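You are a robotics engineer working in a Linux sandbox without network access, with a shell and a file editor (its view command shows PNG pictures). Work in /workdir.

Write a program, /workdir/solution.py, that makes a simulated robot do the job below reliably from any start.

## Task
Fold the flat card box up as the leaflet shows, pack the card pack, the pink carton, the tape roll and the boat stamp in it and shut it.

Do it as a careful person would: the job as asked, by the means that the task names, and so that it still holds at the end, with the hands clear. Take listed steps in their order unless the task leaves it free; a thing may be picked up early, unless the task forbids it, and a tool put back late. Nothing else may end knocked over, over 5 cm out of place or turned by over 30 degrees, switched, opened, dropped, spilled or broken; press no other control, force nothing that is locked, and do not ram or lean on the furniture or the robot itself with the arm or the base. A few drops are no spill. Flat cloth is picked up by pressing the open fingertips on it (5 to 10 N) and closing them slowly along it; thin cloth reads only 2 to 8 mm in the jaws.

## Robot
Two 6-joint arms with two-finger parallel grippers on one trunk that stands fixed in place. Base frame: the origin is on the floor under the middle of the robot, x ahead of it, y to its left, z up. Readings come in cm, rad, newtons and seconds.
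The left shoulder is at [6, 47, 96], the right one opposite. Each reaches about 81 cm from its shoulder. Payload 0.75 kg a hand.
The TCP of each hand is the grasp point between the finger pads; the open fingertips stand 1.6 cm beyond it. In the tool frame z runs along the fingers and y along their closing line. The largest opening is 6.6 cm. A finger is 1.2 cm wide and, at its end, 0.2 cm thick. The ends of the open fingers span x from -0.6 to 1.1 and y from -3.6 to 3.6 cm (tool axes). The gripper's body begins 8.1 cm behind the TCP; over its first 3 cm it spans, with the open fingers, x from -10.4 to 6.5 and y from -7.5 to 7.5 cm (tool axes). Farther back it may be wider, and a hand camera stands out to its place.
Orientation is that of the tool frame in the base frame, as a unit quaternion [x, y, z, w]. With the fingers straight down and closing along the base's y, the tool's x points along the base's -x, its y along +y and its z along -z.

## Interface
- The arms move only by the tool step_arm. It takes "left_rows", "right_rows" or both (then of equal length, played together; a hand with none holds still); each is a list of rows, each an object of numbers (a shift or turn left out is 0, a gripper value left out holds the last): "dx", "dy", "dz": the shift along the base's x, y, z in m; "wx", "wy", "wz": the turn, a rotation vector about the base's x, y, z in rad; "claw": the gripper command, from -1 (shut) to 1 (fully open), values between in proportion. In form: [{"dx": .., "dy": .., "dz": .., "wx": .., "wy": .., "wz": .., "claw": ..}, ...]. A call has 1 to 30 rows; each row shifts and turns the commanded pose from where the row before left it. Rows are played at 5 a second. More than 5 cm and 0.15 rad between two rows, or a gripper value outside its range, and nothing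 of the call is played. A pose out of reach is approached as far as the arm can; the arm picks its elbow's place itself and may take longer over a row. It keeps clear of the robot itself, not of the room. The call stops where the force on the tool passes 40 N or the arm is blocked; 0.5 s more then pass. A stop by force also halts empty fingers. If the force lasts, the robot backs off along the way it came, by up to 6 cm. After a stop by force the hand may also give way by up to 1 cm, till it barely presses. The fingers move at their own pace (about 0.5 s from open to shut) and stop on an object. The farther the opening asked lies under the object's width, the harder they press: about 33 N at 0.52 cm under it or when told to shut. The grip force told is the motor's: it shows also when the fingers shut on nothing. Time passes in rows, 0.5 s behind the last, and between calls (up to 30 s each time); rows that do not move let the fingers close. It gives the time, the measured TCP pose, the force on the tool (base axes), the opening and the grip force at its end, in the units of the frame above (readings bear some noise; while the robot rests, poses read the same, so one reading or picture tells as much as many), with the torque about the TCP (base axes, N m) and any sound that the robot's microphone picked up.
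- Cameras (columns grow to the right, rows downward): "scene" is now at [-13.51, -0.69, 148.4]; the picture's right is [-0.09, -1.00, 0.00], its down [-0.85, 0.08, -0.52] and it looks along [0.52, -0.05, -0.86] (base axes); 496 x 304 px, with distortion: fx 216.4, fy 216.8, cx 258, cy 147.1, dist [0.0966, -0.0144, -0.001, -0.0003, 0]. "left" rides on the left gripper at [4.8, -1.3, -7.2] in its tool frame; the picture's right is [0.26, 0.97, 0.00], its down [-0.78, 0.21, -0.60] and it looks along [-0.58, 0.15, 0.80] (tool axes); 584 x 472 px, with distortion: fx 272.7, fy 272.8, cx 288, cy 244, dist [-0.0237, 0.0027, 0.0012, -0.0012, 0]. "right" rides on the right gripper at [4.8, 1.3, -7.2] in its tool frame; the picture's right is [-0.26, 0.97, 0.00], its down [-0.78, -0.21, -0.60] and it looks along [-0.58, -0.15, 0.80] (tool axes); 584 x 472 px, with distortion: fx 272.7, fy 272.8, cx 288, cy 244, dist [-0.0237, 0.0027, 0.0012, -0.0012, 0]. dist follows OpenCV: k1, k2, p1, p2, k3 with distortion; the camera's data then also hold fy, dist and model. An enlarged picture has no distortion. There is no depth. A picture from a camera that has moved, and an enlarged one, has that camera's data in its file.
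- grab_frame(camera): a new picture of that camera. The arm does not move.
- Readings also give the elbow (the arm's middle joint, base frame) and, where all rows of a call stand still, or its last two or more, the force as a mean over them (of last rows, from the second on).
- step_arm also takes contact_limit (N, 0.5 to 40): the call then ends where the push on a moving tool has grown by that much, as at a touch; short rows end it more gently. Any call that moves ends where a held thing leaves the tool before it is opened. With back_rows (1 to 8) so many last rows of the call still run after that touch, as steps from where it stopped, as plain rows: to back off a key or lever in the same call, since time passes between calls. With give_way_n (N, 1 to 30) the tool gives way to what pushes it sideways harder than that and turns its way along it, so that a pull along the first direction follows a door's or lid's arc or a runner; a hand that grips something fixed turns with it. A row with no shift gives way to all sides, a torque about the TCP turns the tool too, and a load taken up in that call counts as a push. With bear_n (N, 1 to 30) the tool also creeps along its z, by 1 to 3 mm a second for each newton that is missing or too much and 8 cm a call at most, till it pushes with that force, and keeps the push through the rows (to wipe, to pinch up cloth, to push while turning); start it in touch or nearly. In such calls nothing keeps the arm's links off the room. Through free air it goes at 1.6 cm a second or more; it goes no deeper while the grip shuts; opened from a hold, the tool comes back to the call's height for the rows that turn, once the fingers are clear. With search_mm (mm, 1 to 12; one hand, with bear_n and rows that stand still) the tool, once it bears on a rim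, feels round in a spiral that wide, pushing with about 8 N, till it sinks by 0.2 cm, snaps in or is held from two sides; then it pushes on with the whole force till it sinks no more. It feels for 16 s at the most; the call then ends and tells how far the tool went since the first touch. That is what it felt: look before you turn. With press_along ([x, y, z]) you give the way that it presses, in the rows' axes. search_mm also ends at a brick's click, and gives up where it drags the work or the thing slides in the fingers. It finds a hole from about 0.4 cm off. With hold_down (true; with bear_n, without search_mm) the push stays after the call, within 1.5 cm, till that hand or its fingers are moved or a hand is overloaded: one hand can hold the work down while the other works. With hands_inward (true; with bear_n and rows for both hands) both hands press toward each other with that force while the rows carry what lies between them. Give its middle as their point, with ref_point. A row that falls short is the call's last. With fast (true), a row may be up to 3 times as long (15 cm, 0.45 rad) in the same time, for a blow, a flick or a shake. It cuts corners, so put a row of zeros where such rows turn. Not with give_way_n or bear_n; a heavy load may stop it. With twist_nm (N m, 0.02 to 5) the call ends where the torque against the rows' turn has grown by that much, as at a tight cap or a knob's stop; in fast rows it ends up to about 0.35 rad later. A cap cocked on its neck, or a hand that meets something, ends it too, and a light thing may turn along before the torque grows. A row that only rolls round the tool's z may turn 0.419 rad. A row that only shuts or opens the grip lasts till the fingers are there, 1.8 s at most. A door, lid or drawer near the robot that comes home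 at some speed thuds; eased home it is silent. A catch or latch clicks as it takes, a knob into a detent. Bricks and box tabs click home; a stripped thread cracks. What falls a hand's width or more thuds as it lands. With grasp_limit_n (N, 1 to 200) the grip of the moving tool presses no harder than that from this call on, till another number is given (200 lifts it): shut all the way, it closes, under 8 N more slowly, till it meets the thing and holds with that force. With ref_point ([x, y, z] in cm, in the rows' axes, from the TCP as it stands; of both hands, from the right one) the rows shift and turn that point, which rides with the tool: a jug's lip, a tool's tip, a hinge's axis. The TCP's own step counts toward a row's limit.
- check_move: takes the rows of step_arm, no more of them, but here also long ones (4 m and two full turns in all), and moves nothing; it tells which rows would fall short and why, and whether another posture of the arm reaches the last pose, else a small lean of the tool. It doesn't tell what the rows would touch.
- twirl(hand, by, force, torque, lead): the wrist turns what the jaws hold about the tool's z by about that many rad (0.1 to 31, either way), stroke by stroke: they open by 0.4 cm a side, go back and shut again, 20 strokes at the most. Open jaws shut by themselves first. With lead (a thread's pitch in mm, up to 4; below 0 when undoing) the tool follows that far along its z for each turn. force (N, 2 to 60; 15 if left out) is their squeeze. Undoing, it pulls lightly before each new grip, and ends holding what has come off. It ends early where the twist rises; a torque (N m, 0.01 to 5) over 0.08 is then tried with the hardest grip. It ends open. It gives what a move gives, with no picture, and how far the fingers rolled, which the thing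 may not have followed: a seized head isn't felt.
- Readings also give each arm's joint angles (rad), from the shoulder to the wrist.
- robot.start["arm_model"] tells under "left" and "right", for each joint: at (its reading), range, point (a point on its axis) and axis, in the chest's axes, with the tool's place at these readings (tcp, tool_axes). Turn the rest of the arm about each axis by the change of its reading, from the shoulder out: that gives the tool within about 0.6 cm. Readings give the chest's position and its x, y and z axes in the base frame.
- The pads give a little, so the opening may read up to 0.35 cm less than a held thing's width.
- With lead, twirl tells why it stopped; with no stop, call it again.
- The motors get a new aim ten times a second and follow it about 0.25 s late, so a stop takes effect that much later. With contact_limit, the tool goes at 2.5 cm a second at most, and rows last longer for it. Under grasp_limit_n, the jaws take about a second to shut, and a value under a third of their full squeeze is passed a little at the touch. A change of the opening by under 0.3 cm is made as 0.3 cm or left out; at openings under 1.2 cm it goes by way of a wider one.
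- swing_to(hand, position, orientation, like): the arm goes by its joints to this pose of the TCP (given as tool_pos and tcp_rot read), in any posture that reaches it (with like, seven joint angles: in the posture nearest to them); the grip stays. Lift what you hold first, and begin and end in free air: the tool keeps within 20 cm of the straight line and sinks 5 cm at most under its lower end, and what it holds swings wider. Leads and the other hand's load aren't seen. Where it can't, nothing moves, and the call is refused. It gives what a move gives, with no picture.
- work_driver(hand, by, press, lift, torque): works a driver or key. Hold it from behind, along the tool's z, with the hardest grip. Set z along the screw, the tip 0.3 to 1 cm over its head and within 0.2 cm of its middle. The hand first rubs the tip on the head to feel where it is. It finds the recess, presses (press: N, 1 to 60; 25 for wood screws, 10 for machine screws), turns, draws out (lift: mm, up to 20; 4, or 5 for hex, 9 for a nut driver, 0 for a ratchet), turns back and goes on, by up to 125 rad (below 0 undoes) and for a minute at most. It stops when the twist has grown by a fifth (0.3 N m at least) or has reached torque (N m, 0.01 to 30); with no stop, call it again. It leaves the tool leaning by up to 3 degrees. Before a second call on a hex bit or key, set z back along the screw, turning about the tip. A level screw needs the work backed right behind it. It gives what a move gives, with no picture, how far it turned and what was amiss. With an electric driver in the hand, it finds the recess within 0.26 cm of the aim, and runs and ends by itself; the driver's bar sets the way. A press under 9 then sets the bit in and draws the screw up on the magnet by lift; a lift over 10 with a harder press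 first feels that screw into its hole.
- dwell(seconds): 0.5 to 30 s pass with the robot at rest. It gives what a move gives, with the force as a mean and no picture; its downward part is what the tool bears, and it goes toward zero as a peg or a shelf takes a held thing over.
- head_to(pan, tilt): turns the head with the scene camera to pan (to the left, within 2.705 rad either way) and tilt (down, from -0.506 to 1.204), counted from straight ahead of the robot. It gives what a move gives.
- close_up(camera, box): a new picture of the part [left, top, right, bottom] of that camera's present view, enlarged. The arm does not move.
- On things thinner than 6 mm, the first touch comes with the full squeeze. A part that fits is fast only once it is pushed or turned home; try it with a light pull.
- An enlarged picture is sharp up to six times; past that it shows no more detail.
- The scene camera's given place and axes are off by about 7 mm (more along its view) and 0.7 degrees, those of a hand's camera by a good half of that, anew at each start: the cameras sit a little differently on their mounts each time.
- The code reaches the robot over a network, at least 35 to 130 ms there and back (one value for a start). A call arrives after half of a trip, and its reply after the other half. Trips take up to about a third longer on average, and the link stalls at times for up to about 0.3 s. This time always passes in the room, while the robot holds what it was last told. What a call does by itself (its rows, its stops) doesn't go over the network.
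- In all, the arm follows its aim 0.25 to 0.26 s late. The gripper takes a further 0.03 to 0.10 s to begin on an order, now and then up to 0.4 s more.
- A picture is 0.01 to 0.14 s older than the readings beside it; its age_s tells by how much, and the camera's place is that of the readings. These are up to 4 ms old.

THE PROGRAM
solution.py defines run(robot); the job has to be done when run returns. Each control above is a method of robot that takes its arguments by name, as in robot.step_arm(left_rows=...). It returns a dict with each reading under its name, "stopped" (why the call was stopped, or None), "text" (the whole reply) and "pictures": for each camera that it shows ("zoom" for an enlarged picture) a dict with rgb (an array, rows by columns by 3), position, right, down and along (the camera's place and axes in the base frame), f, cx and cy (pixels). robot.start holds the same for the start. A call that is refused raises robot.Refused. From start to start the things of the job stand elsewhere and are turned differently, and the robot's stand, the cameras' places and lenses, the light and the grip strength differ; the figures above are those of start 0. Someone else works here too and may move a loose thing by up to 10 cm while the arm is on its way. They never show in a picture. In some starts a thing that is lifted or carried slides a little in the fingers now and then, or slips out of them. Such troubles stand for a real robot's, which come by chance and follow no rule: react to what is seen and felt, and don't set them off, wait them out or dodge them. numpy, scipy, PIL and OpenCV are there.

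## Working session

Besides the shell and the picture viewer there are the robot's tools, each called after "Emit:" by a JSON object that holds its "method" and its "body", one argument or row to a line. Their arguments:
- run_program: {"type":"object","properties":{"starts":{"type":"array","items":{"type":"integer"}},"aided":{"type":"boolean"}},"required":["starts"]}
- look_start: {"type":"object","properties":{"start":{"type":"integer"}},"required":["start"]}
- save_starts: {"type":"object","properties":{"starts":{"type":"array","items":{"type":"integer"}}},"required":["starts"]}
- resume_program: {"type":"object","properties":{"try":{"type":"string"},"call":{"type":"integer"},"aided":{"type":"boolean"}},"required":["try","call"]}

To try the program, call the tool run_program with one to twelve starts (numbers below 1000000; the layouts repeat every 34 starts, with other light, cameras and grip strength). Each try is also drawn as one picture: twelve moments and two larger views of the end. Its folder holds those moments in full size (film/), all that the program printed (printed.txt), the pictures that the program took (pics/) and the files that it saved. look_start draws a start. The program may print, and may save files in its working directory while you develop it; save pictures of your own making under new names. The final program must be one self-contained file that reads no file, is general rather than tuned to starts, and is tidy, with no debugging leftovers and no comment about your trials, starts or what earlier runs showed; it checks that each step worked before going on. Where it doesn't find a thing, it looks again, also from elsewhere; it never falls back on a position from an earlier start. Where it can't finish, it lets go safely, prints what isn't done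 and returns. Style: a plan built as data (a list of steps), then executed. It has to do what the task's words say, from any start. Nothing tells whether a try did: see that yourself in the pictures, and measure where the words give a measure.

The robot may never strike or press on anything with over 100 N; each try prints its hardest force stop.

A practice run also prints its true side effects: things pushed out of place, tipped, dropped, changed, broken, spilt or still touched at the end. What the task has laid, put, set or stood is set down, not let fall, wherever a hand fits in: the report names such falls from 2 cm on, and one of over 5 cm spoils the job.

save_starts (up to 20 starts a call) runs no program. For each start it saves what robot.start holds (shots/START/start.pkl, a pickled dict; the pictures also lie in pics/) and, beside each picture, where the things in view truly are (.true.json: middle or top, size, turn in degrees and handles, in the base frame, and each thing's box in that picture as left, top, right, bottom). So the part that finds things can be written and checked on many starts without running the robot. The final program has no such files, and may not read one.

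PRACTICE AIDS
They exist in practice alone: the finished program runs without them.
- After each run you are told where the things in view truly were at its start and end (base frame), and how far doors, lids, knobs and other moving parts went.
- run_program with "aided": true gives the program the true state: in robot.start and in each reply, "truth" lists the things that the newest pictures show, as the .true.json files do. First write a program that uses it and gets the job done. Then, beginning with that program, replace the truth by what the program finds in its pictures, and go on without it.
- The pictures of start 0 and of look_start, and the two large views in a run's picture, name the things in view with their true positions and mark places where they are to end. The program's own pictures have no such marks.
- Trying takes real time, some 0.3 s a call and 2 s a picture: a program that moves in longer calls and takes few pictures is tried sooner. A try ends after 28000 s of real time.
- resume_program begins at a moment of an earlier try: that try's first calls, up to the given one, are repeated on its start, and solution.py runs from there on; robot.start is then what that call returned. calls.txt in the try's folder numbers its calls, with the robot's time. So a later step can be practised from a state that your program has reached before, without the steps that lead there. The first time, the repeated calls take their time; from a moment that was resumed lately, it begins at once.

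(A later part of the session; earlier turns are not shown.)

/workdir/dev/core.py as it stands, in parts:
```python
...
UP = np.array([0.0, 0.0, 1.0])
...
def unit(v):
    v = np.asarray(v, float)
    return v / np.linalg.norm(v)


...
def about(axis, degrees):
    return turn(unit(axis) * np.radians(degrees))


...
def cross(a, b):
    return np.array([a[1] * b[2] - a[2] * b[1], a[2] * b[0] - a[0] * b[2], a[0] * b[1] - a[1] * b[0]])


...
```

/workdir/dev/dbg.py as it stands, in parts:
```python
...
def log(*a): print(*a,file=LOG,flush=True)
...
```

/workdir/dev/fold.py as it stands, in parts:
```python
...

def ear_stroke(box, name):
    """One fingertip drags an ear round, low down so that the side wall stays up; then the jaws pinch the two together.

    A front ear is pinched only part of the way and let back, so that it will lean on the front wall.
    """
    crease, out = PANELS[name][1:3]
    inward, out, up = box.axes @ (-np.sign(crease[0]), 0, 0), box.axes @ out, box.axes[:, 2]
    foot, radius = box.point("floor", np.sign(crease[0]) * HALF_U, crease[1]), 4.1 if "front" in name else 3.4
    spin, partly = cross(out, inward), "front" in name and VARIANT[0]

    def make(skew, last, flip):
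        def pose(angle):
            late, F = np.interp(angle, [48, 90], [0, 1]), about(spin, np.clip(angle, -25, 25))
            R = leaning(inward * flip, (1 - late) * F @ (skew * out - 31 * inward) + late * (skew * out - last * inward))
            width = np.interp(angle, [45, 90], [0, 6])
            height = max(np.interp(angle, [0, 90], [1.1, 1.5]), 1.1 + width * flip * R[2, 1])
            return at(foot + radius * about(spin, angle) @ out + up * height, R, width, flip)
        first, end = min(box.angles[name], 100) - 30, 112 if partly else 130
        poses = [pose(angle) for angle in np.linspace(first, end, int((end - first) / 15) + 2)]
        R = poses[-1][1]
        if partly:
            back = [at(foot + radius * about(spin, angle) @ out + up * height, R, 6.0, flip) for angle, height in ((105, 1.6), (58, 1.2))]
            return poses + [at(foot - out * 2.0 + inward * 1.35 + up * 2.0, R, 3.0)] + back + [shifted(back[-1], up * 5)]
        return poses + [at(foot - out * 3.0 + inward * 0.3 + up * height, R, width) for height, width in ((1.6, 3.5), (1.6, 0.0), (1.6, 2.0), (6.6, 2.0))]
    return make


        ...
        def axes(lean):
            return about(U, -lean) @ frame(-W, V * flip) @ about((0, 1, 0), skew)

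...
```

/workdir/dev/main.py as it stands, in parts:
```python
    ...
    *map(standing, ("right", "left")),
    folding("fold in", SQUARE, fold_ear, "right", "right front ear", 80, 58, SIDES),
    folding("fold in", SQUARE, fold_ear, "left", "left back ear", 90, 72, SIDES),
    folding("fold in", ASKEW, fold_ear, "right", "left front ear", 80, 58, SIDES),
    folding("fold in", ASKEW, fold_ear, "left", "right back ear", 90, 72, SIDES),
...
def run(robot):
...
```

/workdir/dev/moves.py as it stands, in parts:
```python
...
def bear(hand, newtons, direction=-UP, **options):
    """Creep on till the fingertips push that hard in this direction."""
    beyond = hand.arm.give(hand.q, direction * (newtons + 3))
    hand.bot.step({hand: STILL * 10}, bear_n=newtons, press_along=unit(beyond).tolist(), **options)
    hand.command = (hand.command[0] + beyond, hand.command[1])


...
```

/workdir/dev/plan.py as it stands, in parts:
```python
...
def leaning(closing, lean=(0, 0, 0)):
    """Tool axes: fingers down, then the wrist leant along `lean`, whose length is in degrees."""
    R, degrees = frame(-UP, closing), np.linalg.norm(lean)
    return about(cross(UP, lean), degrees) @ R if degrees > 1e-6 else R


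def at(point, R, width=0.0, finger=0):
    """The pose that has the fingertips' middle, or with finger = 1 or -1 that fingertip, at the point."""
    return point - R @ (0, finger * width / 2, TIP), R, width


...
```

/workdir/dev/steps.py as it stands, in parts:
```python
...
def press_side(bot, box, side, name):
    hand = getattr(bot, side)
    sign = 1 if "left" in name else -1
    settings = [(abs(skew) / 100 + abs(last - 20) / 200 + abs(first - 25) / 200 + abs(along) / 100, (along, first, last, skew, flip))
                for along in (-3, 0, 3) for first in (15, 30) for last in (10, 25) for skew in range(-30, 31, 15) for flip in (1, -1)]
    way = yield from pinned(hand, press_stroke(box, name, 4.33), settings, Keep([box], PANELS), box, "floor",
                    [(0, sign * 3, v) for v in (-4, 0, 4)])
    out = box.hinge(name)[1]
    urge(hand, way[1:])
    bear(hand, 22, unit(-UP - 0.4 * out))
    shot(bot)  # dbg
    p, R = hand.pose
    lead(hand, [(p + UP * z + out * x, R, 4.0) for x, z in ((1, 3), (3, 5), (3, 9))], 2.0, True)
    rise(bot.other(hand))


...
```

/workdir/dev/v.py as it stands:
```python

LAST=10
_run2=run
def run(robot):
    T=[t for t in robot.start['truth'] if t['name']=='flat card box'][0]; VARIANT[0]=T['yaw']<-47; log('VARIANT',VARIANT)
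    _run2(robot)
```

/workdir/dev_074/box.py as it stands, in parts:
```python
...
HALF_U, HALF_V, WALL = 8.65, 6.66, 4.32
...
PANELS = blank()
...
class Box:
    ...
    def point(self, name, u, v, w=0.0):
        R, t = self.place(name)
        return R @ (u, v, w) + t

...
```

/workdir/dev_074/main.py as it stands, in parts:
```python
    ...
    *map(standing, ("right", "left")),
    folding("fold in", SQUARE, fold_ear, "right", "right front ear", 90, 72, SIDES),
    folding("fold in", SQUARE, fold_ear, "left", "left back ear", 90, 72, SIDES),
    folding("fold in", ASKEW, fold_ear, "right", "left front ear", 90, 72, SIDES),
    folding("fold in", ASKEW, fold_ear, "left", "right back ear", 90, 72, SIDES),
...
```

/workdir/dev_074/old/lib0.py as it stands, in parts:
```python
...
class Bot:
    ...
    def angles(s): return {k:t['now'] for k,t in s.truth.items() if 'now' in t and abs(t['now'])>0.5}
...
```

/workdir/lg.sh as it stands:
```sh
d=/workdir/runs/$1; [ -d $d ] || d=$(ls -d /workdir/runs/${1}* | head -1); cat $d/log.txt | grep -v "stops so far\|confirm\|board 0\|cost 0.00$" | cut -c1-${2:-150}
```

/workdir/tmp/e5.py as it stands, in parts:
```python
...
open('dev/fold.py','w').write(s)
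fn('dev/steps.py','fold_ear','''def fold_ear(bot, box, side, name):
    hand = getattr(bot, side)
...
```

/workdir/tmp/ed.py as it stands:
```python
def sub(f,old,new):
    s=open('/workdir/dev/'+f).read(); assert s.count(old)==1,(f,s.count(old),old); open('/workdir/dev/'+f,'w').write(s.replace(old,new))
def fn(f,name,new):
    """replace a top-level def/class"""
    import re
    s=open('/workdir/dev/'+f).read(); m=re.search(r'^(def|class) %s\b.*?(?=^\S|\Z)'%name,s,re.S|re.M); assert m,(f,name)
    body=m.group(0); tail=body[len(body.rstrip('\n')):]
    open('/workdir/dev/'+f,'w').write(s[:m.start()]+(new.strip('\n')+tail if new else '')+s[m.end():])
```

```bash
cd /workdir; cat dev/box.py dev/plan.py dev/looks.py dev/room.py
```

```text
# ---------------------------------------------------------------- the card box

CARD = 0.28                 # thickness of the card
HALF_U, HALF_V, WALL = 8.65, 6.66, 4.32


def oblong(u0, u1, v0, v1):
    return [(u0, v0), (u1, v0), (u1, v1), (u0, v1)]


def blank():
    """Panels of the flat blank: parent, a point of the crease, outward direction and outline.

    u runs along the front wall to the right, v from the front wall to the lid.
    """
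    tab = [(-8.0, -15.85), (-6.35, -15.85), (-6.35, -16.15), (-2.9, -16.15), (-2.9, -15.85)]
    panels = {
        "floor": (None, (0, 0), (0, 0), oblong(-HALF_U, HALF_U, -HALF_V, HALF_V)),
        "front wall": ("floor", (0, -HALF_V), (0, -1), oblong(-8.75, 8.75, -10.96, -HALF_V)),
        "wall top": ("front wall", (0, -10.96), (0, -1), oblong(-8.3, 8.3, -11.64, -10.96)),
        "inner wall": ("wall top", (0, -11.64), (0, -1),
                       [(-8.3, -11.64)] + tab + [(-u, v) for u, v in tab[::-1]] + [(8.3, -11.64)]),
        "back wall": ("floor", (0, HALF_V), (0, 1), oblong(-HALF_U, HALF_U, HALF_V, 10.98)),
        "lid": ("back wall", (0, 10.98), (0, 1), oblong(-8.21, 8.21, 10.98, 23.25)),
        "lid flap": ("lid", (0, 23.25), (0, 1), [(-7.75, 23.25), (7.75, 23.25), (6.55, 26.7), (-6.55, 26.7)]),
    }
    right = {
        "side": ("floor", (HALF_U, 0), (1, 0), oblong(HALF_U, 12.98, -6.31, 6.31)),
        "front ear": ("side", (10.85, -6.31), (0, -1),
                      [(8.93, -6.31), (8.93, -12), (11.8, -12), (12.78, -10), (12.78, -6.31)]),
        "back ear": ("side", (10.85, 6.31), (0, 1),
                     [(8.93, 6.31), (12.78, 6.31), (12.78, 9.4), (11.8, 11.35), (8.93, 11.35)]),
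        "lid wing": ("lid", (8.21, 17.1), (1, 0), [(8.21, 11.6), (8.9, 11.8), (9.6, 12.3), (10.3, 13.05), (11.0, 14.2),
                                                   (11.7, 15.5), (11.7, 21.3), (8.21, 22.6)]),
    }
    for hand, sign in (("right", 1), ("left", -1)):
        for name, (parent, crease, out, outline) in right.items():
            panels[f"{hand} {name}"] = (f"{hand} side" if parent == "side" else parent, (sign * crease[0], crease[1]),
                                        (sign * out[0], out[1]), [(sign * u, v) for u, v in outline][::sign])
    return {name: (parent, np.r_[crease, 0.0], np.r_[out, 0.0], np.c_[outline, np.zeros(len(outline))])
            for name, (parent, crease, out, outline) in panels.items()}


PANELS = blank()
CREASES = [name for name in PANELS if name != "floor"]
# the angles that the locked front wall keeps
ROLLED = {"front wall": 89, "wall top": 84, "inner wall": 96, "right side": 89, "left side": 89, "right front ear": 89.5, "left front ear": 89.5}


def spread(outline, step):
    """Points over a panel and along its rim."""
    low, high = outline.min(0), outline.max(0)
    grid = [(u, v) for u in np.arange(low[0] + step / 2, high[0], step) for v in np.arange(low[1] + step / 2, high[1], step)]
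    inner = [(u, v, 0) for u, v in grid if cv2.pointPolygonTest(outline[:, :2].astype(np.float32), (u, v), False) > 0]
    rim = [a + (b - a) * t for a, b in zip(outline, np.roll(outline, -1, 0))
           for t in np.arange(0, 1, step / max(step, np.linalg.norm(b - a)))]
    return np.array(inner + rim)


DOTS = {name: spread(panel[3], 1.5) for name, panel in PANELS.items()}


class Box:
    """Where the floor's middle is, how its axes lie, and the angle of each crease in degrees."""

    def __init__(self, middle, axes, angles=None):
        self.middle, self.axes = np.array(middle, float), np.array(axes, float)
        self.angles = dict(dict.fromkeys(CREASES, 0.0), **(angles or {}))

    @property
    def yaw(self):
        return np.degrees(np.arctan2(self.axes[1, 0], self.axes[0, 0]))

    def folded(self, angles):
        return Box(self.middle, self.axes, dict(self.angles, **angles))

    def moved(self, middle, yaw):
        return Box(middle, about(UP, yaw), self.angles)

    def place(self, name):
        """Rotation and shift that take a panel's points from the flat blank to the room."""
        parent, crease, out, _ = PANELS[name]
        if parent is None:
            return self.axes, self.middle
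        R, t = self.place(parent)
        F = about(cross(out, UP), self.angles[name])
        return R @ F, t + R @ (crease - F @ crease)

    def point(self, name, u, v, w=0.0):
        R, t = self.place(name)
        return R @ (u, v, w) + t

    def hinge(self, name):
        """The crease's middle, the way the panel would point unfolded, and the way it folds to."""
        parent, crease, out, _ = PANELS[name]
        R, t = self.place(parent)
        return R @ crease + t, R @ out, R[:, 2]

    def dots(self, names=PANELS):
        return np.vstack([DOTS[name] @ R.T + t for name in names for R, t in [self.place(name)]])


# ---------------------------------------------------------------- choosing and reaching poses

CHOSE = []  # dbg
VARIANT = [1]  # dbg
FINGERS = 8                 # the first spheres of an arm are those of its fingers


def leaning(closing, lean=(0, 0, 0)):
    """Tool axes: fingers down, then the wrist leant along `lean`, whose length is in degrees."""
    R, degrees = frame(-UP, closing), np.linalg.norm(lean)
    return about(cross(UP, lean), degrees) @ R if degrees > 1e-6 else R


def at(point, R, width=0.0, finger=0):
    """The pose that has the fingertips' middle, or with finger = 1 or -1 that fingertip, at the point."""
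    return point - R @ (0, finger * width / 2, TIP), R, width


def shifted(pose, shift):
    return pose[0] + shift, pose[1], pose[2]


def gap_to_dots(balls, dots):
    return cdist(balls[:, :3], dots).min(1) - balls[:, 3]


def crowding(balls, others):
    gaps = cdist(balls[:, :3], others[:, :3]) - balls[:, 3:] - others[:, 3]
    return max(0.0, 1 - (gaps.min() - 1.0) / 3.0)


class Keep:
    """Points of the box to keep off: all of them with the gripper's body, those that stand up with the fingers too.

    The fingers may touch the panels named in `worked`.
    """

    def __init__(self, boxes, worked=(), goods=()):
        self.body = np.vstack([box.dots() for box in boxes if box] + [NOWHERE])
        rest = np.vstack([box.dots([name]) for box in boxes if box for name in PANELS if name not in worked] + [NOWHERE])
        self.fingers = np.vstack([rest[rest[:, 2] > TABLE + 2.2]] + [good.dots() for good in goods])


def off_deck(balls):
    return (np.hypot(np.maximum(0, balls[:, 0] - DECK_X), np.maximum(0, balls[:, 2] - DECK_Z)) - balls[:, 3]).min()


def strain(hand, pose, keep, aloft=False):
    """How cramped a pose is (0 is free, 1 touches the room, the box or a joint's end), and the arm's spheres."""
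    bot = hand.bot
    q = hand.arm.joints(*pose[:2])
    balls = hand.arm.balls(q, pose[2])
    z, r, deck = balls[:, 2], balls[:, 3], off_deck(balls) - 1.0
    if deck < 5:
        deck = min(deck, off_deck(hand.motors.balls(q, pose[2])) - 1.9)   # the robot's own guard goes by the motors
    body = slice(0 if aloft else FINGERS, None)
    beside = np.maximum(0, bot.edge - balls[:, :3] @ bot.inward)
    gaps = [(hand.arm.slack(q), 0.3),
            (deck, 1.6),
            ((np.hypot(beside, np.maximum(0, z - TABLE)) - r)[body].min() - 0.3, 1.5),
            ((beside - r)[z < TABLE - 0.2].min(initial=9), 1.2),
            (gap_to_dots(balls[body], bot.things).min() - 0.5, 2.0),
            (gap_to_dots(balls[body], keep.body).min(), 1.5),
            (gap_to_dots(balls[:FINGERS], keep.fingers).min(), 1.2)]
    hand.why = int(np.argmax([1 - gap / wanted for gap, wanted in gaps]))  # dbg
    return max(max(0.0, 1 - gap / wanted) for gap, wanted in gaps), balls


def rate(hand, make, settings, keep):
    """The workable settings of a stroke, best first: (cost, setting, spheres swept).

    `settings` holds pairs of an extra cost and the arguments with which `make` gives the stroke's poses.
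    """
    rated = []
    why = [0] * 8  # dbg
    for extra, setting in settings:
        worst, swept, q0 = 0.0, [], None
        for pose in make(*setting):
            q = hand.arm.joints(*pose[:2])
            cramped, balls = strain(hand, pose, keep)
            worst, q0 = max(worst, cramped, 0 if q0 is None else np.abs(q - q0).max() - 1.2), q
            swept.append(balls)
            if worst >= 1:
                why[hand.why if cramped >= 1 else 7] += 1  # dbg
                break
        else:
            rated.append((extra + worst ** 2, setting, np.vstack(swept)))
    if not rated: CHOSE[:] = 'none fits', hand.side, why  # dbg
    return sorted(rated, key=lambda r: r[0])


def best_pair(firsts, seconds):
    """The least cost, and the settings for it, at which two hands can work and keep apart."""
    best, least = None, np.inf
    for a in firsts:
        for b in seconds:
            if a[0] + b[0] >= least:
                break
            crowded = crowding(a[2], b[2])
            if crowded < 1 and a[0] + b[0] + crowded ** 2 < least:
                best, least = (a[1], b[1]), a[0] + b[0] + crowded ** 2
                parts = (a[0], b[0], crowded)  # dbg
    if best is None:
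        raise Trouble("there is no room for the hands")
    CHOSE[:] = np.array(parts), best  # dbg
    return least, *best


def choose(hand, make, settings, keep):
    """The best setting of a stroke while the other hand stays where it is."""
    return best_pair(rate(hand, make, settings, keep), [(0, None, hand.bot.other(hand).balls)])[1]


def travel(hand, goal, box):
    """Through free air to the goal, by the shortest of a few routes that keeps clear."""
    arm, width = hand.arm, goal[2]
    q0, q1 = arm.joints(*hand.aim[:2]), arm.joints(*goal[:2])

    def raised(q, by):
        return q + by * np.array([0, 1, -0.3 * (q[2] > 0.6), 0, 0, 0])

    def drawn_in(q):
        return np.r_[q[0], 1.7, 2.0, 0, 1.25, (q0[5] + q1[5]) / 2]

    routes = [[]] + [[raised(q0, by), raised(q1, by)] for by in (0.1, 0.2, 0.35)]
    routes += [[raised(q0, by), drawn_in(q0), drawn_in(q1), raised(q1, by)] for by in (0.1, 0.3)]
    if abs(q1[0] - q0[0]) > 0.9:
        routes = routes[-2:]
    best, least = None, np.inf
    others, keep = hand.bot.other(hand).balls, Keep([box])

    def cramped(pose):
        own, balls = strain(hand, pose, keep, aloft=True)
        return max(own, crowding(balls, others))

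    floor = max(0.3, *(cramped((*arm.pose(q), width)) for q in (q0, q1)))
    for route in routes:
        stops, poses = [q0] + route + [q1], []
        for a, b in zip(stops, stops[1:]):
            n = int(max(1, np.abs(b - a) @ [1, 0.7, 0.7, 0.7, 0.7, 0.7] / 0.13, abs(b[0] - a[0]) / 0.07))
            poses += [(*arm.pose(a + (b - a) * t), width) for t in np.arange(1, n + 1) / n]
        worst = max(map(cramped, poses))
        if worst < least:
            best, least = poses, worst
        if worst <= floor + 0.1:
            break
    if least > max(1.0, floor + 0.1):
        raise Trouble(f"the {hand.side} hand finds no free way")
    if hand.play_rows(best, True):
        raise Trouble(f"the {hand.side} hand met something on its way")


def leeway(bot, box):
    """How far (cm) the box is from the deck, from the other things, and from tipping off the table."""
    dots = box.dots()
    raised = dots[dots[:, 2] > TABLE + 2.6]
    return min(raised[:, 0].min(initial=99) - DECK_X - 0.3, cdist(dots[:, :2], bot.things[:, :2]).min() - 0.8,
               box.middle @ bot.inward - bot.edge - 4)


def fitted_in(bot, box):
    """The box shifted as little as will give it room."""
    shifts = sorted((np.array([x, y, 0.0]) for x in range(-5, 6) for y in range(-5, 8)), key=np.linalg.norm)
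    best, least = None, np.inf
    for shift in shifts:
        if np.linalg.norm(shift) >= least:
            break
        moved = Box(box.middle + shift, box.axes, box.angles)
        cost = np.linalg.norm(shift) + 8 * max(0, 1.0 - leeway(bot, moved))
        if cost < least:
            best, least = moved, cost
    return best


def passage(bot, box, middle, yaw):
    """States of the box on a clear way over the table to that place."""
    spin = wrapped(yaw - box.yaw)
    count = int(max(abs(spin) / 12, np.linalg.norm(middle - box.middle) / 4)) + 1
    return [box] + [fitted_in(bot, box.moved(box.middle + (middle - box.middle) * t, box.yaw + spin * t))
                    for t in np.arange(1, count + 1) / count]


# ---------------------------------------------------------------- looking

HEAD_POSES = [(0.12, 0.97), (0.5, 0.9), (-0.3, 0.9), (0.12, 0.7)]
SEEN = 0.5                  # a fit of the box counts from this agreement on


def scene(bot, points=None, margin=0.0):
    """The scene camera's view with the arms left out; enlarged, if points are given, to these and a margin (cm)."""
    if points is None:
        picture = bot.call("grab_frame", camera="scene")["pictures"]["scene"]
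    else:
        pixels, size = bot.wide.project(points), np.array(bot.wide.clear.shape[::-1])
        margin *= bot.wide.f / np.linalg.norm(points.mean(0) - bot.wide.position)
        corners = np.clip(pixels.min(0) - margin, 0, size - 30), np.clip(pixels.max(0) + margin, 30, size)
        picture = bot.call("close_up", camera="scene", box=[int(c) for c in np.concatenate(corners)])["pictures"]["zoom"]
    view = View(picture)
    view.position, view.axes = view.position + bot.scene_shift, bot.scene_turn @ view.axes
    for hand in bot.hands:
        view.hide_spheres(hand.balls)
    if points is None:
        bot.wide = view
    return view


def hide_box(view, box):
    for name in PANELS:
        R, t = box.place(name)
        view.hide(PANELS[name][3] @ R.T + t, int(1.2 * view.f / np.linalg.norm(box.middle - view.position)) + 1)
    return view


def note_room(bot):
    """Note the table's edge and all that is not the box."""
    view = hide_box(scene(bot), bot.box)
    if not bot.board_home:
        bot.inward, bot.edge = table_edge(view)
    bot.things = clutter(view, bot.inward, bot.edge)


def find_blank(bot):
    for pan, tilt in HEAD_POSES:
        bot.call("head_to", pan=pan, tilt=tilt)
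        bot.scene_shift, bot.scene_turn = np.zeros(3), np.eye(3)
        box = search_box(scene(bot), Box(WORK + UP * CARD / 2, np.eye(3)), 30, range(0, 360, 4))
        view = scene(bot, box.dots(), 5)
        box = refine([view], box, (), (12, 8, 5, 3, 3))
        log('   blank', box.middle, box.yaw, agreement([view], box))  # dbg
        if agreement([view], box) > 0.45:
            return box
    raise Trouble("the flat box is nowhere to be seen")


def survey(bot):
    """Find the blank, and learn from pictures of it how the arms and the cameras truly stand."""
    park(bot)
    first = bot.box = find_blank(bot)
    note_room(bot)
    shots = []
    for hand in bot.hands:
        for pose in viewpoints(hand, first, 8):
            with suppress(Trouble):
                travel(hand, pose, first)
                shots.append(Shot(hand))
        park(bot)
    view = scene(bot, first.dots(), 5)
    box, agreeing = fit_hands(bot.hands, shots, first)
    keep_data('shots', [(s.hand.side, s.picture, s.reading, s.opening, s.other) for s in shots], first)  # dbg
    if agreeing < 5 or agreement([view], first) < 0.45:
        raise Trouble("the pictures of the flat box don't agree")
    position, axes = view.position, view.axes
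    fit_camera(view, box, (30, 20, 12, 6, 4, 3, 3), (0.9, 0.015))
    if agreement([view], box) < SEEN:
        raise Trouble("the scene camera doesn't bear the hands' cameras out")
    bot.box, bot.scene_shift, bot.scene_turn = box, view.position - position, view.axes @ axes.T
    note_room(bot)
    bot.board_home = find_board(bot)


def views_of(bot, boxes, margin):
    return [scene(bot, np.vstack([box.dots() for box in boxes]), margin)] + [Shot(hand).view() for hand in bot.hands]


def look(bot, guesses, loose):
    """Find the box anew. The first guess is what is expected; the loose creases may have changed."""
    if bot.clicks >= 2 and "front wall" not in loose:
        guesses, loose = [guess.folded(ROLLED) for guess in guesses], [name for name in loose if name not in ROLLED]
    if not attempt(bot, park):
        park(bot)
    starts = guesses
    for margin in (3, 8, 12):
        views = views_of(bot, starts, margin)
        box = fit_box(views, starts, loose)
        note_look(bot, views, starts, loose, box)  # dbg
        if agreement(views, box) > SEEN and min(np.linalg.norm(box.middle - start.middle) for start in starts) < margin:
            bot.box = box
            return
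        wide = scene(bot)
        starts = [search_box(wide, guess, 18, range(-90, 91, 4)) for guess in guesses + [guesses[0].folded(box.angles)]]
    raise Trouble("the box is not to be made out")


def confirm(bot):
    """With the hands on their way: is the box still where it was seen?"""
    views = views_of(bot, [bot.box], 3)
    log('   confirm %.2f' % agreement(views, bot.box))  # dbg
    if agreement(views, bot.box) < 0.42:
        raise Trouble("the box has moved")


def find_board(bot):
    view = hide_box(scene(bot), bot.box)
    if bot.board:
        score, board = search_board(view, bot.board.foot, 22, bot.board.yaw + np.arange(-44, 45, 2))
    else:
        score, board = search_board(view, WORK + (15, -10, 0), 30, np.arange(0, 180, 2))
    log('   board %.2f' % score, board.foot, board.yaw)  # dbg
    if score < 0.2:
        raise Trouble("the board with the goods is not to be seen")
    bot.board = board
    return board


def find_good(bot, name):
    """Look for a thing on and about the board, then about the box, then from above with the hands' cameras."""
    park(bot)
    board, best = find_board(bot), (-np.inf,)
    for hand, around in [(None, board.foot), (None, bot.box.middle), (bot.right, board.foot), (bot.left, bot.box.middle)]:
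        if hand:
            above = np.r_[around[:2], TABLE + 20] + 8 * unit((hand.arm.shoulder - around) * (1, 1, 0))
            travel(hand, (above, natural(hand, above), OPEN), bot.box)
        view = Shot(hand).view() if hand else scene(bot, around[None], 23)
        best = max(best, search_good(view, name, around, 20, board), key=lambda found: found[0])
        note_good(bot, view, *best)  # dbg
        if best[0] > 0.78:
            return best[1]
    if best[0] < 0.6:
        raise Trouble(f"the {name} is nowhere to be seen")
    return best[1]


def seen_again(hand, good):
    """A thing as it shows now, with the hand above it, near where it is thought to be."""
    views = Shot(hand).view(5), scene(hand.bot, good.foot[None], 8)
    sightings = [sighted(view, good) for view in views]
    for view, (score, seen) in zip(views, sightings): note_good(hand.bot, view, score, seen)  # dbg
    score, seen = max(sightings, key=lambda sighting: sighting[0])
    if score < 0.55 or np.abs(seen.foot - good.foot).max() > 1.3:
        raise Trouble(f"the {good.name} isn't where it should be")
    return seen


# ---------------------------------------------------------------- the table and what else is on it

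def table_edge(view):
    """The table's front edge: the direction into the table, and how far along it the edge lies."""
    tone = np.float32(np.clip(view.rgb.sum(2) / view.table.sum() * 1.3, 0, 1) * np.clip(1.4 - 4 * np.abs(view.warm), 0, 1))
    offsets, best = np.arange(0, 36, 0.1), (-np.inf,)
    for degrees in np.arange(33, 57, 0.5):
        inward = heading(degrees)
        points = offsets[:, None, None] * inward + np.arange(10, 60, 0.5)[:, None] * cross(inward, UP) + UP * TABLE
        pixels = view.project(points)
        shown, tones = open_to(view, points) & (pick(view.warm, pixels) < 0.6), pick(tone, pixels)
        steps = (np.maximum(0, tones[8:] - tones[:-8]) * shown[8:]).sum(1)
        if steps.max() > best[0]:
            best = steps.max(), inward, offsets[steps.argmax() + 4]
    if best[0] < 5:
        raise Trouble("the table's edge is not to be seen")
    return best[1:]


def clutter(view, inward, edge):
    """Points of what lies on the table. The leaflet, large and white, is taken to rise from its rim."""
    cells = grid((55, 15), 50, 0.5, TABLE + 0.9)
    rgb, warm = (pick(image, view.project(cells)) for image in (view.rgb, view.warm))
    shown = open_to(view, cells) & (cells @ inward > edge + 1)
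    near = np.linalg.norm(cells[..., :2] - (35, 10), axis=2) < 48
    table = np.percentile(rgb[shown & near & (np.abs(warm) < 0.3)], 60, axis=0)
    white = np.uint8(shown & ((rgb / table).min(2) > 1.3))
    coloured = np.uint8(shown & (np.abs(warm) > 0.5) & (rgb.max(2) > 0.6 * table.max()))
    tall = np.zeros_like(white)
    for outline in cv2.findContours(cv2.morphologyEx(white, cv2.MORPH_CLOSE, np.ones((3, 3))), cv2.RETR_EXTERNAL, cv2.CHAIN_APPROX_SIMPLE)[0]:
        if cv2.contourArea(outline) > 400:
            cv2.fillConvexPoly(tall, cv2.convexHull(outline), 1)
    rise = np.minimum(0.35 * cv2.distanceTransform(tall, cv2.DIST_L2, 3), 20)[..., None]
    points = cells + (view.position - cells) * rise / (view.position[2] - TABLE)
    taken = (tall | cv2.morphologyEx(coloured | white, cv2.MORPH_OPEN, np.ones((4, 4)))) > 0
    return np.vstack([points[::3, ::3][(taken & near)[::3, ::3]], NOWHERE])
```

```bash
cd /workdir; cat tmp/m2.py; cat tmp/ed.py; cat b.sh; ls runs | grep 076; for r in runs/076*; do grep -H VARIANT $r/log.txt; done; ./lg.sh 076_start0 130 | tail -32
```

```text
exec(open('/workdir/tmp/v.py').read())
# compact: only rows where the named angles change by >=thr
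r=sys.argv[1]; a,b=int(sys.argv[2]),int(sys.argv[3]); thr=float(sys.argv[4]) if len(sys.argv)>4 else 3
names=(sys.argv[5] if len(sys.argv)>5 else "front wall,wall top,inner wall,right front ear,left front ear,right side,left side").split(',')
last=None; ls=None
for d in data(r):
    if d['tag']=='move' and a<=d['n']<=b:
        T=d["truth"]; X=Box(*d["box"]); G=lambda p:(p-X.middle)@X.axes; V=lambda p:p@X.axes
        A=np.array([T[n]['now'] for n in names]); B=T['flat card box']; B0=globals().get('B0') or B; sh=V(np.array(B['centre'])-B0['centre'])
        if last is None or np.abs(A-last).max()>=thr or d['stop'] or ls!=list(d['hands']):
            last=A; ls=list(d['hands'])
            s=' '.join('%s %s w%.1f F%s'%(k[0],','.join('%.1f'%x for x in G(h['pose'][0]+TIP*h['pose'][1][:,2])-sh),h['w'],','.join('%d'%x for x in V(h['force']))) for k,h in d['hands'].items())
            print(d['n'],s,'| %.1f %d %d |'%(sh[1],wrapped(B['yaw']-B0['yaw']),B['tilt']),' '.join('%.0f'%x for x in A),(d['stop'] or '')[32:50])
def sub(f,old,new):
    s=open('/workdir/dev/'+f).read(); assert s.count(old)==1,(f,s.count(old),old); open('/workdir/dev/'+f,'w').write(s.replace(old,new))
def fn(f,name,new):
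    """replace a top-level def/class"""
    import re
    s=open('/workdir/dev/'+f).read(); m=re.search(r'^(def|class) %s\b.*?(?=^\S|\Z)'%name,s,re.S|re.M); assert m,(f,name)
    body=m.group(0); tail=body[len(body.rstrip('\n')):]
    open('/workdir/dev/'+f,'w').write(s[:m.start()]+(new.strip('\n')+tail if new else '')+s[m.end():])
cd /workdir; F=""; for n in "$@"; do F="$F dev/$n.py"; done; cat $F > solution.py; python3 -m py_compile solution.py
076_start0
076_start11
076_start14
076_start16
076_start17
076_start2
076_start3
076_start5
076_start6
076_start9
runs/076_start0/log.txt:VARIANT [False]
runs/076_start11/log.txt:VARIANT [True]
runs/076_start14/log.txt:VARIANT [False]
runs/076_start16/log.txt:VARIANT [False]
runs/076_start17/log.txt:VARIANT [True]
runs/076_start2/log.txt:VARIANT [True]
runs/076_start3/log.txt:VARIANT [False]
runs/076_start5/log.txt:VARIANT [False]
runs/076_start6/log.txt:VARIANT [True]
runs/076_start9/log.txt:VARIANT [True]
  bring [34.07  1.15] -22 cost 0.09
   carry left 0.34 5 7
  look 446 0.74 [34.9  5.1] -0 err [-0.4  0.2] -0 rs:84 ls:82
  look 450 0.74 [34.9  5.1] -0 err [-0.4  0.2] -0 rs:84 ls:82
  bring [34.07  1.15] -22 cost 0.09
   carry right 0.57 3 3
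  look 464 0.72 [33.9  1.9] -20 err [-0.4  0.3] 0 rs:84 ls:81
   cost 0.10 [0.02 0.07 0.09] ((4, 40, 20, 1), (-3, 0, 0, 0, 270))
  look 500 0.73 [33.9  2.5] -18 err [-0.3  0.2] 0 fw:3 wt:34(49) iw:13(1)
STEP lift the front wall 500
   cost 0.38 [0.1  0.24 0.18] ((-2, 25, 1), (-3, 2, 15, 135, 315))
  look 526 0.72 [33.9  2.6] -18 err [-0.4  0.2] 0 fw:22 wt:37(49) iw:14(1)
STEP roll the front wall and lock its tabs 526
   cost 0.35 [0.05 0.3  0.  ] ((4, 0, 20, 1), (0, 2, 30, 90, 180))
   STOP 552 stopped in row 1 (right hand): the force on the tool passed its limit at 46 N (the reading
  TROUBLE the right hand was stopped
  look 569 0.72 [32.9  2.9] -15 err [-0.4  0.2] 0 fw:32(39) iw:17(1) rs:84 ls:80
STEP roll the front wall and lock its tabs 569
  bring [34.07  1.15] -22 cost 0.29
   carry right 0.20 2 2
  look 585 0.71 [33.7  2. ] -20 err [-0.3  0.2] 0 iw:17(1) rs:84 ls:80
   cost 0.31 [0.01 0.3  0.  ] ((4, 0, 20, 1), (0, 2, 30, 90, 180))
   STOP 613 stopped in row 2 (right hand): the force on the tool passed its limit at 48 N (the reading
  TROUBLE the right hand was stopped
  look 630 0.73 [33.1  2.1] -19 err [-0.3  0.3] -0 fw:46(51) iw:14(2) rs:84 ls:82
STEP roll the front wall and lock its tabs 630
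   cost 0.32 [0.   0.32 0.  ] ((4, 0, 20, 1), (0, 2, 30, 90, 180))
   STOP 660 stopped in row 1 (right hand): the held thing left the tool; the commanded pose is now the
   press [0.45 0.   0.18] ((-6, 18, 150, 300), None)
   SOUND 672 heard: click, click
  look 683 0.65 [33.2  1.8] -22 err [-0.3  0.2] 0 fw:88 wt:93(83) iw:95 rs:91 ls:91
end 1415 cpu 110 {'step_arm': (513, 1122), 'head_to': (1, 1), 'grab_frame': (125, 117), 'close_up': (49, 27)}
```

```bash
cd /workdir; python3 tmp/m2.py 076_start0 526 670 2.5 | cut -c1-130
```

```text
527 r 4.0,-14.6,9.5 w0.0 F-2,-5,1 | 0.0 0 0 | 22 49 1 92 94 82 80 
528 l -17.0,25.5,21.3 w0.0 F-4,2,-2 | 0.0 0 0 | 22 49 1 92 94 82 80 
538 l 0.1,2.2,0.2 w0.0 F7,-3,14 | 0.1 0 0 | 22 49 1 92 94 82 83 
539 r 4.1,-14.4,6.5 w0.0 F-3,-5,2 | 0.1 1 0 | 22 49 1 92 94 82 84 
541 r 4.3,-12.1,4.5 w0.0 F-4,-7,1 | 0.2 1 0 | 22 53 2 92 94 82 84 
542 r 4.3,-9.8,5.6 w0.0 F-3,-8,2 | 0.2 1 0 | 37 65 2 92 94 82 84 
543 r 4.3,-8.3,5.6 w0.9 F-4,-8,1 | 0.2 1 0 | 48 78 4 92 94 82 84 
544 r 4.4,-7.8,5.7 w2.9 F-4,-10,1 | 0.2 1 0 | 50 88 6 92 94 82 84 
545 r 4.2,-7.3,5.5 w4.5 F-4,-12,3 | 0.2 1 0 | 54 97 8 93 94 82 84 
546 r 4.2,-6.8,5.4 w5.8 F-3,-11,4 | 0.2 1 0 | 64 96 8 104 101 83 84 
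547 r 4.2,-6.1,4.8 w5.5 F-3,-7,6 | 0.2 1 0 | 70 96 8 113 110 87 88 
548 r 4.2,-5.8,4.6 w5.2 F-3,-11,9 | 0.2 1 0 | 72 96 11 114 112 90 90 
549 r 4.1,-5.3,4.4 w4.5 F-5,-14,17 | 0.2 1 0 | 73 94 14 113 110 91 91 
551 r 4.1,-5.2,4.4 w4.5 F0,-9,27 | 0.2 1 0 | 74 95 12 116 114 91 91 
552 r 4.1,-5.0,4.5 w4.3 F0,0,3 | 0.2 1 0 | 77 97 7 118 119 90 90 he force on the to
553 r 4.1,-5.1,4.5 w6.6 F3,4,2 | 0.2 1 0 | 60 68 0 92 94 82 84 
555 r 4.3,-5.3,4.9 w6.6 F0,0,-5 | 0.2 1 0 | 55 60 0 92 94 82 81 
556 r 4.8,-5.3,7.8 w6.6 F0,0,-5 | 0.3 2 0 | 46 57 1 92 94 82 81 
557 r 5.8,-5.4,11.8 w6.6 F0,1,-4 | 0.3 2 0 | 40 55 1 92 94 82 81 
558 l 1.6,2.3,1.1 w3.0 F0,0,-6 | -0.0 3 0 | 39 55 1 92 94 82 79 
563 r 9.7,-27.8,23.3 w6.6 F6,5,1 | -0.0 3 0 | 39 55 1 92 94 82 79 
565 l -9.9,28.8,20.7 w6.6 F6,0,-1 | -0.0 3 0 | 39 55 1 92 94 82 79 
570 r 10.6,-0.5,10.3 w3.0 F-4,-11,0 | 0.0 3 0 | 39 55 1 92 94 82 79 
588 l 1.7,10.1,11.9 w0.0 F-5,2,1 | -0.7 -2 0 | 39 55 1 92 94 82 79 
599 r 4.1,-11.7,7.4 w0.0 F0,1,3 | -0.8 -2 0 | 39 55 1 92 94 82 79 
603 r 4.3,-7.5,5.6 w0.8 F-4,-7,1 | -0.8 -2 0 | 60 65 1 92 94 82 79 
604 r 4.3,-7.1,5.6 w2.9 F-3,-10,1 | -0.8 -2 0 | 69 72 2 92 94 82 79 
605 r 4.2,-6.5,5.7 w4.5 F-3,-11,3 | -0.8 -2 0 | 77 78 4 92 97 82 80 
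606 r 4.2,-6.0,5.3 w5.8 F-2,-9,4 | -0.8 -2 0 | 87 78 5 103 110 84 82 
607 r 4.2,-5.3,4.7 w5.5 F-2,-9,6 | -0.8 -2 0 | 92 80 8 110 118 87 87 
608 r 4.2,-4.9,4.4 w5.1 F-1,-11,8 | -0.8 -2 0 | 92 85 8 110 118 90 90 
609 r 4.2,-4.3,4.2 w4.5 F-2,-12,10 | -0.8 -2 0 | 90 88 9 109 117 91 92 
611 r 4.2,-4.0,4.0 w4.1 F1,-6,26 | -0.8 -2 0 | 90 86 12 109 117 91 92 
613 r 4.1,-4.0,4.0 w4.2 F0,0,5 | -0.7 -2 0 | 91 83 16 108 116 90 92 he force on the to
614 r 4.2,-4.1,4.1 w6.6 F0,-3,1 | -0.6 -1 0 | 74 55 2 92 94 82 81 
616 r 4.3,-4.3,4.3 w6.6 F0,2,-5 | -0.6 -1 0 | 70 55 2 92 94 82 81 
617 r 4.9,-4.4,7.4 w6.6 F0,0,-4 | -0.6 -1 0 | 52 55 2 92 94 82 81 
619 l 1.1,2.7,1.2 w3.0 F0,0,-4 | -0.9 -1 0 | 51 55 2 92 94 82 81 
624 r 9.0,-26.9,22.4 w6.6 F5,3,0 | -0.9 -1 0 | 51 55 2 92 94 82 81 
626 l -10.9,29.7,20.6 w6.6 F6,0,0 | -0.9 -1 0 | 51 55 2 92 94 82 81 
631 r 5.2,-10.6,11.5 w0.0 F-3,-6,1 | -0.9 -1 0 | 51 55 2 92 94 82 81 
632 l 2.5,10.1,12.2 w0.0 F-6,3,1 | -0.9 -1 0 | 51 55 2 92 94 82 81 
640 r 4.7,-10.2,8.3 w0.0 F0,1,2 | -0.9 -1 0 | 51 55 2 92 94 82 81 
644 r 4.8,-7.2,5.9 w0.9 F-4,-8,3 | -0.9 -1 0 | 60 64 3 92 94 82 81 
645 r 4.8,-6.7,5.7 w2.9 F-3,-8,3 | -0.9 -1 0 | 69 74 5 92 94 82 81 
646 r 4.8,-6.2,5.7 w4.6 F-3,-10,3 | -0.9 -1 0 | 79 75 5 92 96 82 81 
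647 r 4.8,-5.8,5.3 w5.8 F-3,-9,4 | -0.9 -1 0 | 89 74 7 104 108 84 83 
648 r 4.8,-5.1,4.7 w5.5 F0,-4,5 | -0.9 -1 0 | 91 79 10 107 111 87 87 
649 r 4.8,-4.9,4.3 w5.2 F-3,-11,6 | -0.9 -1 0 | 91 85 10 108 112 90 90 
650 r 4.7,-4.2,4.0 w4.5 F-2,-10,9 | -0.9 -1 0 | 91 88 11 106 111 91 92 
651 r 4.7,-3.9,3.9 w4.2 F-2,-14,18 | -0.9 -1 0 | 91 87 14 106 110 91 92 
653 r 4.7,-3.9,3.7 w4.2 F2,0,24 | -0.9 -1 0 | 91 84 19 106 110 91 92 
654 r 4.7,-3.8,3.1 w4.2 F2,0,24 | -0.9 -1 0 | 91 70 45 105 107 91 92 
655 r 4.2,-4.8,0.4 w3.9 F2,5,9 | -0.9 -1 0 | 88 97 53 90 90 90 90 
658 r 4.3,-4.4,0.8 w3.6 F2,11,-6 | -1.1 -2 0 | 88 96 48 90 90 90 90 
660 r 4.3,-4.7,0.9 w3.1 F1,3,0 | -1.0 -2 0 | 91 97 53 90 90 90 90 he held thing left
662 r 4.5,-4.9,0.6 w2.2 F3,9,-2 | -1.0 -2 0 | 88 88 73 90 90 89 89 
663 r 4.5,-5.6,0.5 w0.8 F3,9,0 | -0.8 -1 0 | 90 71 109 90 90 88 88 
665 l 0.1,3.1,5.7 w0.0 F1,-1,-5 | -0.8 -1 0 | 90 73 108 90 90 88 88 
```

```bash
cd /workdir; for s in 3 14; do echo == $s; ./lg.sh 076_start$s 110 | sed -n '/STEP roll/,$p' | grep -v "bring\|carry\|cost"; done
```

```text
== 3
STEP roll the front wall and lock its tabs 551
   STOP 576 stopped in row 1 (right hand): the force on the tool passed its limit at 40 N (the reading
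  TROUBLE the right hand was stopped
  look 593 0.75 [34.1  2.7] -16 err [0.5 0.2] -0 fw:46 iw:2 rs:84 ls:81
STEP roll the front wall and lock its tabs 593
   STOP 617 stopped in row 1 (right hand): the force on the tool passed its limit at 40 N (the reading
  TROUBLE the right hand was stopped
  look 634 0.71 [33.2  3. ] -13 err [0.5 0.1] -0 fw:51 iw:3 rs:84 ls:82
STEP roll the front wall and lock its tabs 634
  look 652 0.70 [34.3  1.8] -20 err [0.5 0.1] 0 rs:85 ls:81
   STOP 682 stopped in row 1 (right hand): the held thing left the tool; the commanded pose is now the
   press [0.36 0.   0.31] ((-6, 18, 150, 30), None)
   SOUND 696 heard: click, click
  look 707 0.73 [34.4  1.4] -21 err [0.5 0.1] 0 fw:80(89) iw:93 rs:91 ls:90
end 1445 cpu 99 {'step_arm': (532, 1163), 'head_to': (1, 1), 'grab_frame': (125, 120), 'close_up': (49, 29)}
== 14
STEP roll the front wall and lock its tabs 537
   STOP 560 stopped in row 1 (right hand): the force on the tool passed its limit at 41 N (the reading
  TROUBLE the right hand was stopped
  look 577 0.76 [33.9  2.5] -17 err [0.2 0.2] 1 fw:42 iw:2 rs:83 ls:82
STEP roll the front wall and lock its tabs 577
   STOP 608 stopped in row 1 (right hand): the held thing left the tool; the commanded pose is now the
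   STOP 609 stopped in row 1 (right hand): the held thing left the tool; the commanded pose is now the
   STOP 612 stopped in row 2 (right hand): the held thing left the tool; the commanded pose is now the
   press [0.45 0.   0.49] ((-5, 18, 150, 30), None)
   SOUND 624 heard: click, click
  look 635 0.73 [33.7  2.4] -18 err [0.2 0.2] -0 fw:78(89) iw:89(95) rs:91 ls:90
end 1386 cpu 103 {'step_arm': (466, 1095), 'head_to': (1, 1), 'grab_frame': (121, 113), 'close_up': (47, 27)}
```

```bash
cd /workdir; ./lg.sh 076_start0 110 | grep -n "STEP" | head -12; python3 - <<'E'
import subprocess,re
L=open('/workdir/runs/076_start0/log.txt').read()
a=int(re.findall(r'STEP stand up the right side (\d+)',L)[-1]); b=int(re.findall(r'STEP stand up the left side (\d+)',L)[0])
print(subprocess.run(['python3','tmp/m2.py','076_start0',str(b-30),str(b),'2',"right side,right front ear,right back ear,front wall,back wall"],capture_output=True,text=True).stdout)
E
```

```text
6:STEP lift the right side 49
13:STEP lift the left side 124
19:STEP stand up the right side 162
25:STEP stand up the left side 208
28:STEP fold in the right front ear 242
31:STEP fold in the left back ear 278
34:STEP fold in the left front ear 315
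43:STEP fold in the right back ear 385
49:STEP crease the front wall's top 433
59:STEP lift the front wall 500
62:STEP roll the front wall and lock its tabs 526
67:STEP roll the front wall and lock its tabs 569
178 l -6.7,7.8,8.6 w0.0 F-7,0,2 | 0.0 0 0 | 47 0 0 0 4 
186 r 10.8,-2.9,4.9 w4.0 F1,-8,2 | 0.0 0 0 | 47 0 0 0 3 
191 r 8.6,-3.1,3.8 w4.0 F1,0,-7 | 0.0 0 0 | 62 0 0 0 3 
192 r 8.2,-3.0,4.2 w4.0 F0,4,-7 | 0.0 0 0 | 72 0 -0 0 3 
193 r 7.4,-2.7,4.7 w4.0 F3,-6,-3 | 0.0 0 0 | 85 0 -1 0 3 
196 r 6.7,-2.9,4.3 w4.0 F4,-10,3 | 0.0 -1 0 | 97 0 -2 0 3 
197 r 5.9,-3.1,4.0 w4.0 F6,-9,3 | 0.0 -1 0 | 110 0 -3 0 3 
198 r 5.2,-3.1,3.7 w4.0 F6,-9,3 | 0.0 -1 0 | 125 0 -3 0 3 
199 r 4.5,-2.9,3.5 w4.0 F7,-10,5 | 0.0 -1 0 | 136 -3 -4 0 3 
200 r 3.9,-2.8,2.7 w3.9 F3,9,16 | 0.0 -1 0 | 154 -54 -53 0 3 
201 r 5.7,-3.7,11.8 w4.0 F0,1,-4 | 0.0 -1 0 | 82 -30 -30 0 3 
202 l -4.2,4.5,6.9 w0.0 F6,1,-4 | -0.0 -1 0 | 82 -30 -30 0 3 
203 r 27.1,-28.7,21.3 w6.6 F2,5,2 | -0.0 -1 0 | 82 -30 -30 0 3 
204 l -24.3,14.0,19.8 w6.6 F4,5,0 | -0.0 -1 0 | 82 -30 -30 0 3 
```

```bash
cd /workdir; cp -r dev dev_076; python3 - <<'E'
exec(open('tmp/ed.py').read())
sub('steps.py','''    bear(hand, 22, unit(-UP - 0.4 * out))
''','''    for newtons in (22, 30, 30):
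        bear(hand, newtons, unit(-UP - 0.4 * out))
''')
fn('fold.py','ear_stroke','''
def ear_stroke(box, name):
    """One fingertip drags an ear round, low down so that the side wall stays up; then the jaws pinch the two together."""
    crease, out = PANELS[name][1:3]
    inward, out, up = box.axes @ (-np.sign(crease[0]), 0, 0), box.axes @ out, box.axes[:, 2]
    foot, radius = box.point("floor", np.sign(crease[0]) * HALF_U, crease[1]), 4.1 if "front" in name else 3.4
    spin = cross(out, inward)

    def make(skew, last, flip):
        def pose(angle):
            late, F = np.interp(angle, [48, 90], [0, 1]), about(spin, np.clip(angle, -25, 25))
            R = leaning(inward * flip, (1 - late) * F @ (skew * out - 31 * inward) + late * (skew * out - last * inward))
            width = np.interp(angle, [45, 90], [0, 6])
            height = max(np.interp(angle, [0, 90], [1.1, 1.5]), 1.1 + width * flip * R[2, 1])
            return at(foot + radius * about(spin, angle) @ out + up * height, R, width, flip)
        first = min(box.angles[name], 100) - 30
        poses = [pose(angle) for angle in np.linspace(first, 130, int((130 - first) / 15) + 2)]
        return poses + [at(foot - out * 3.0 + inward * 0.3 + up * height, poses[-1][1], width) for height, width in ((1.6, 3.5), (1.6, 0.0), (1.6, 2.0), (6.6, 2.0))]
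    return make
''')
sub('plan.py','VARIANT = [1]  # dbg\n','')
sub('main.py','"right front ear", 80, 58','"right front ear", 90, 72')
sub('main.py','"left front ear", 80, 58','"left front ear", 90, 72')
E
echo "LAST=3" > dev/v.py; ./bx.sh v
```

```text
(no output)
```

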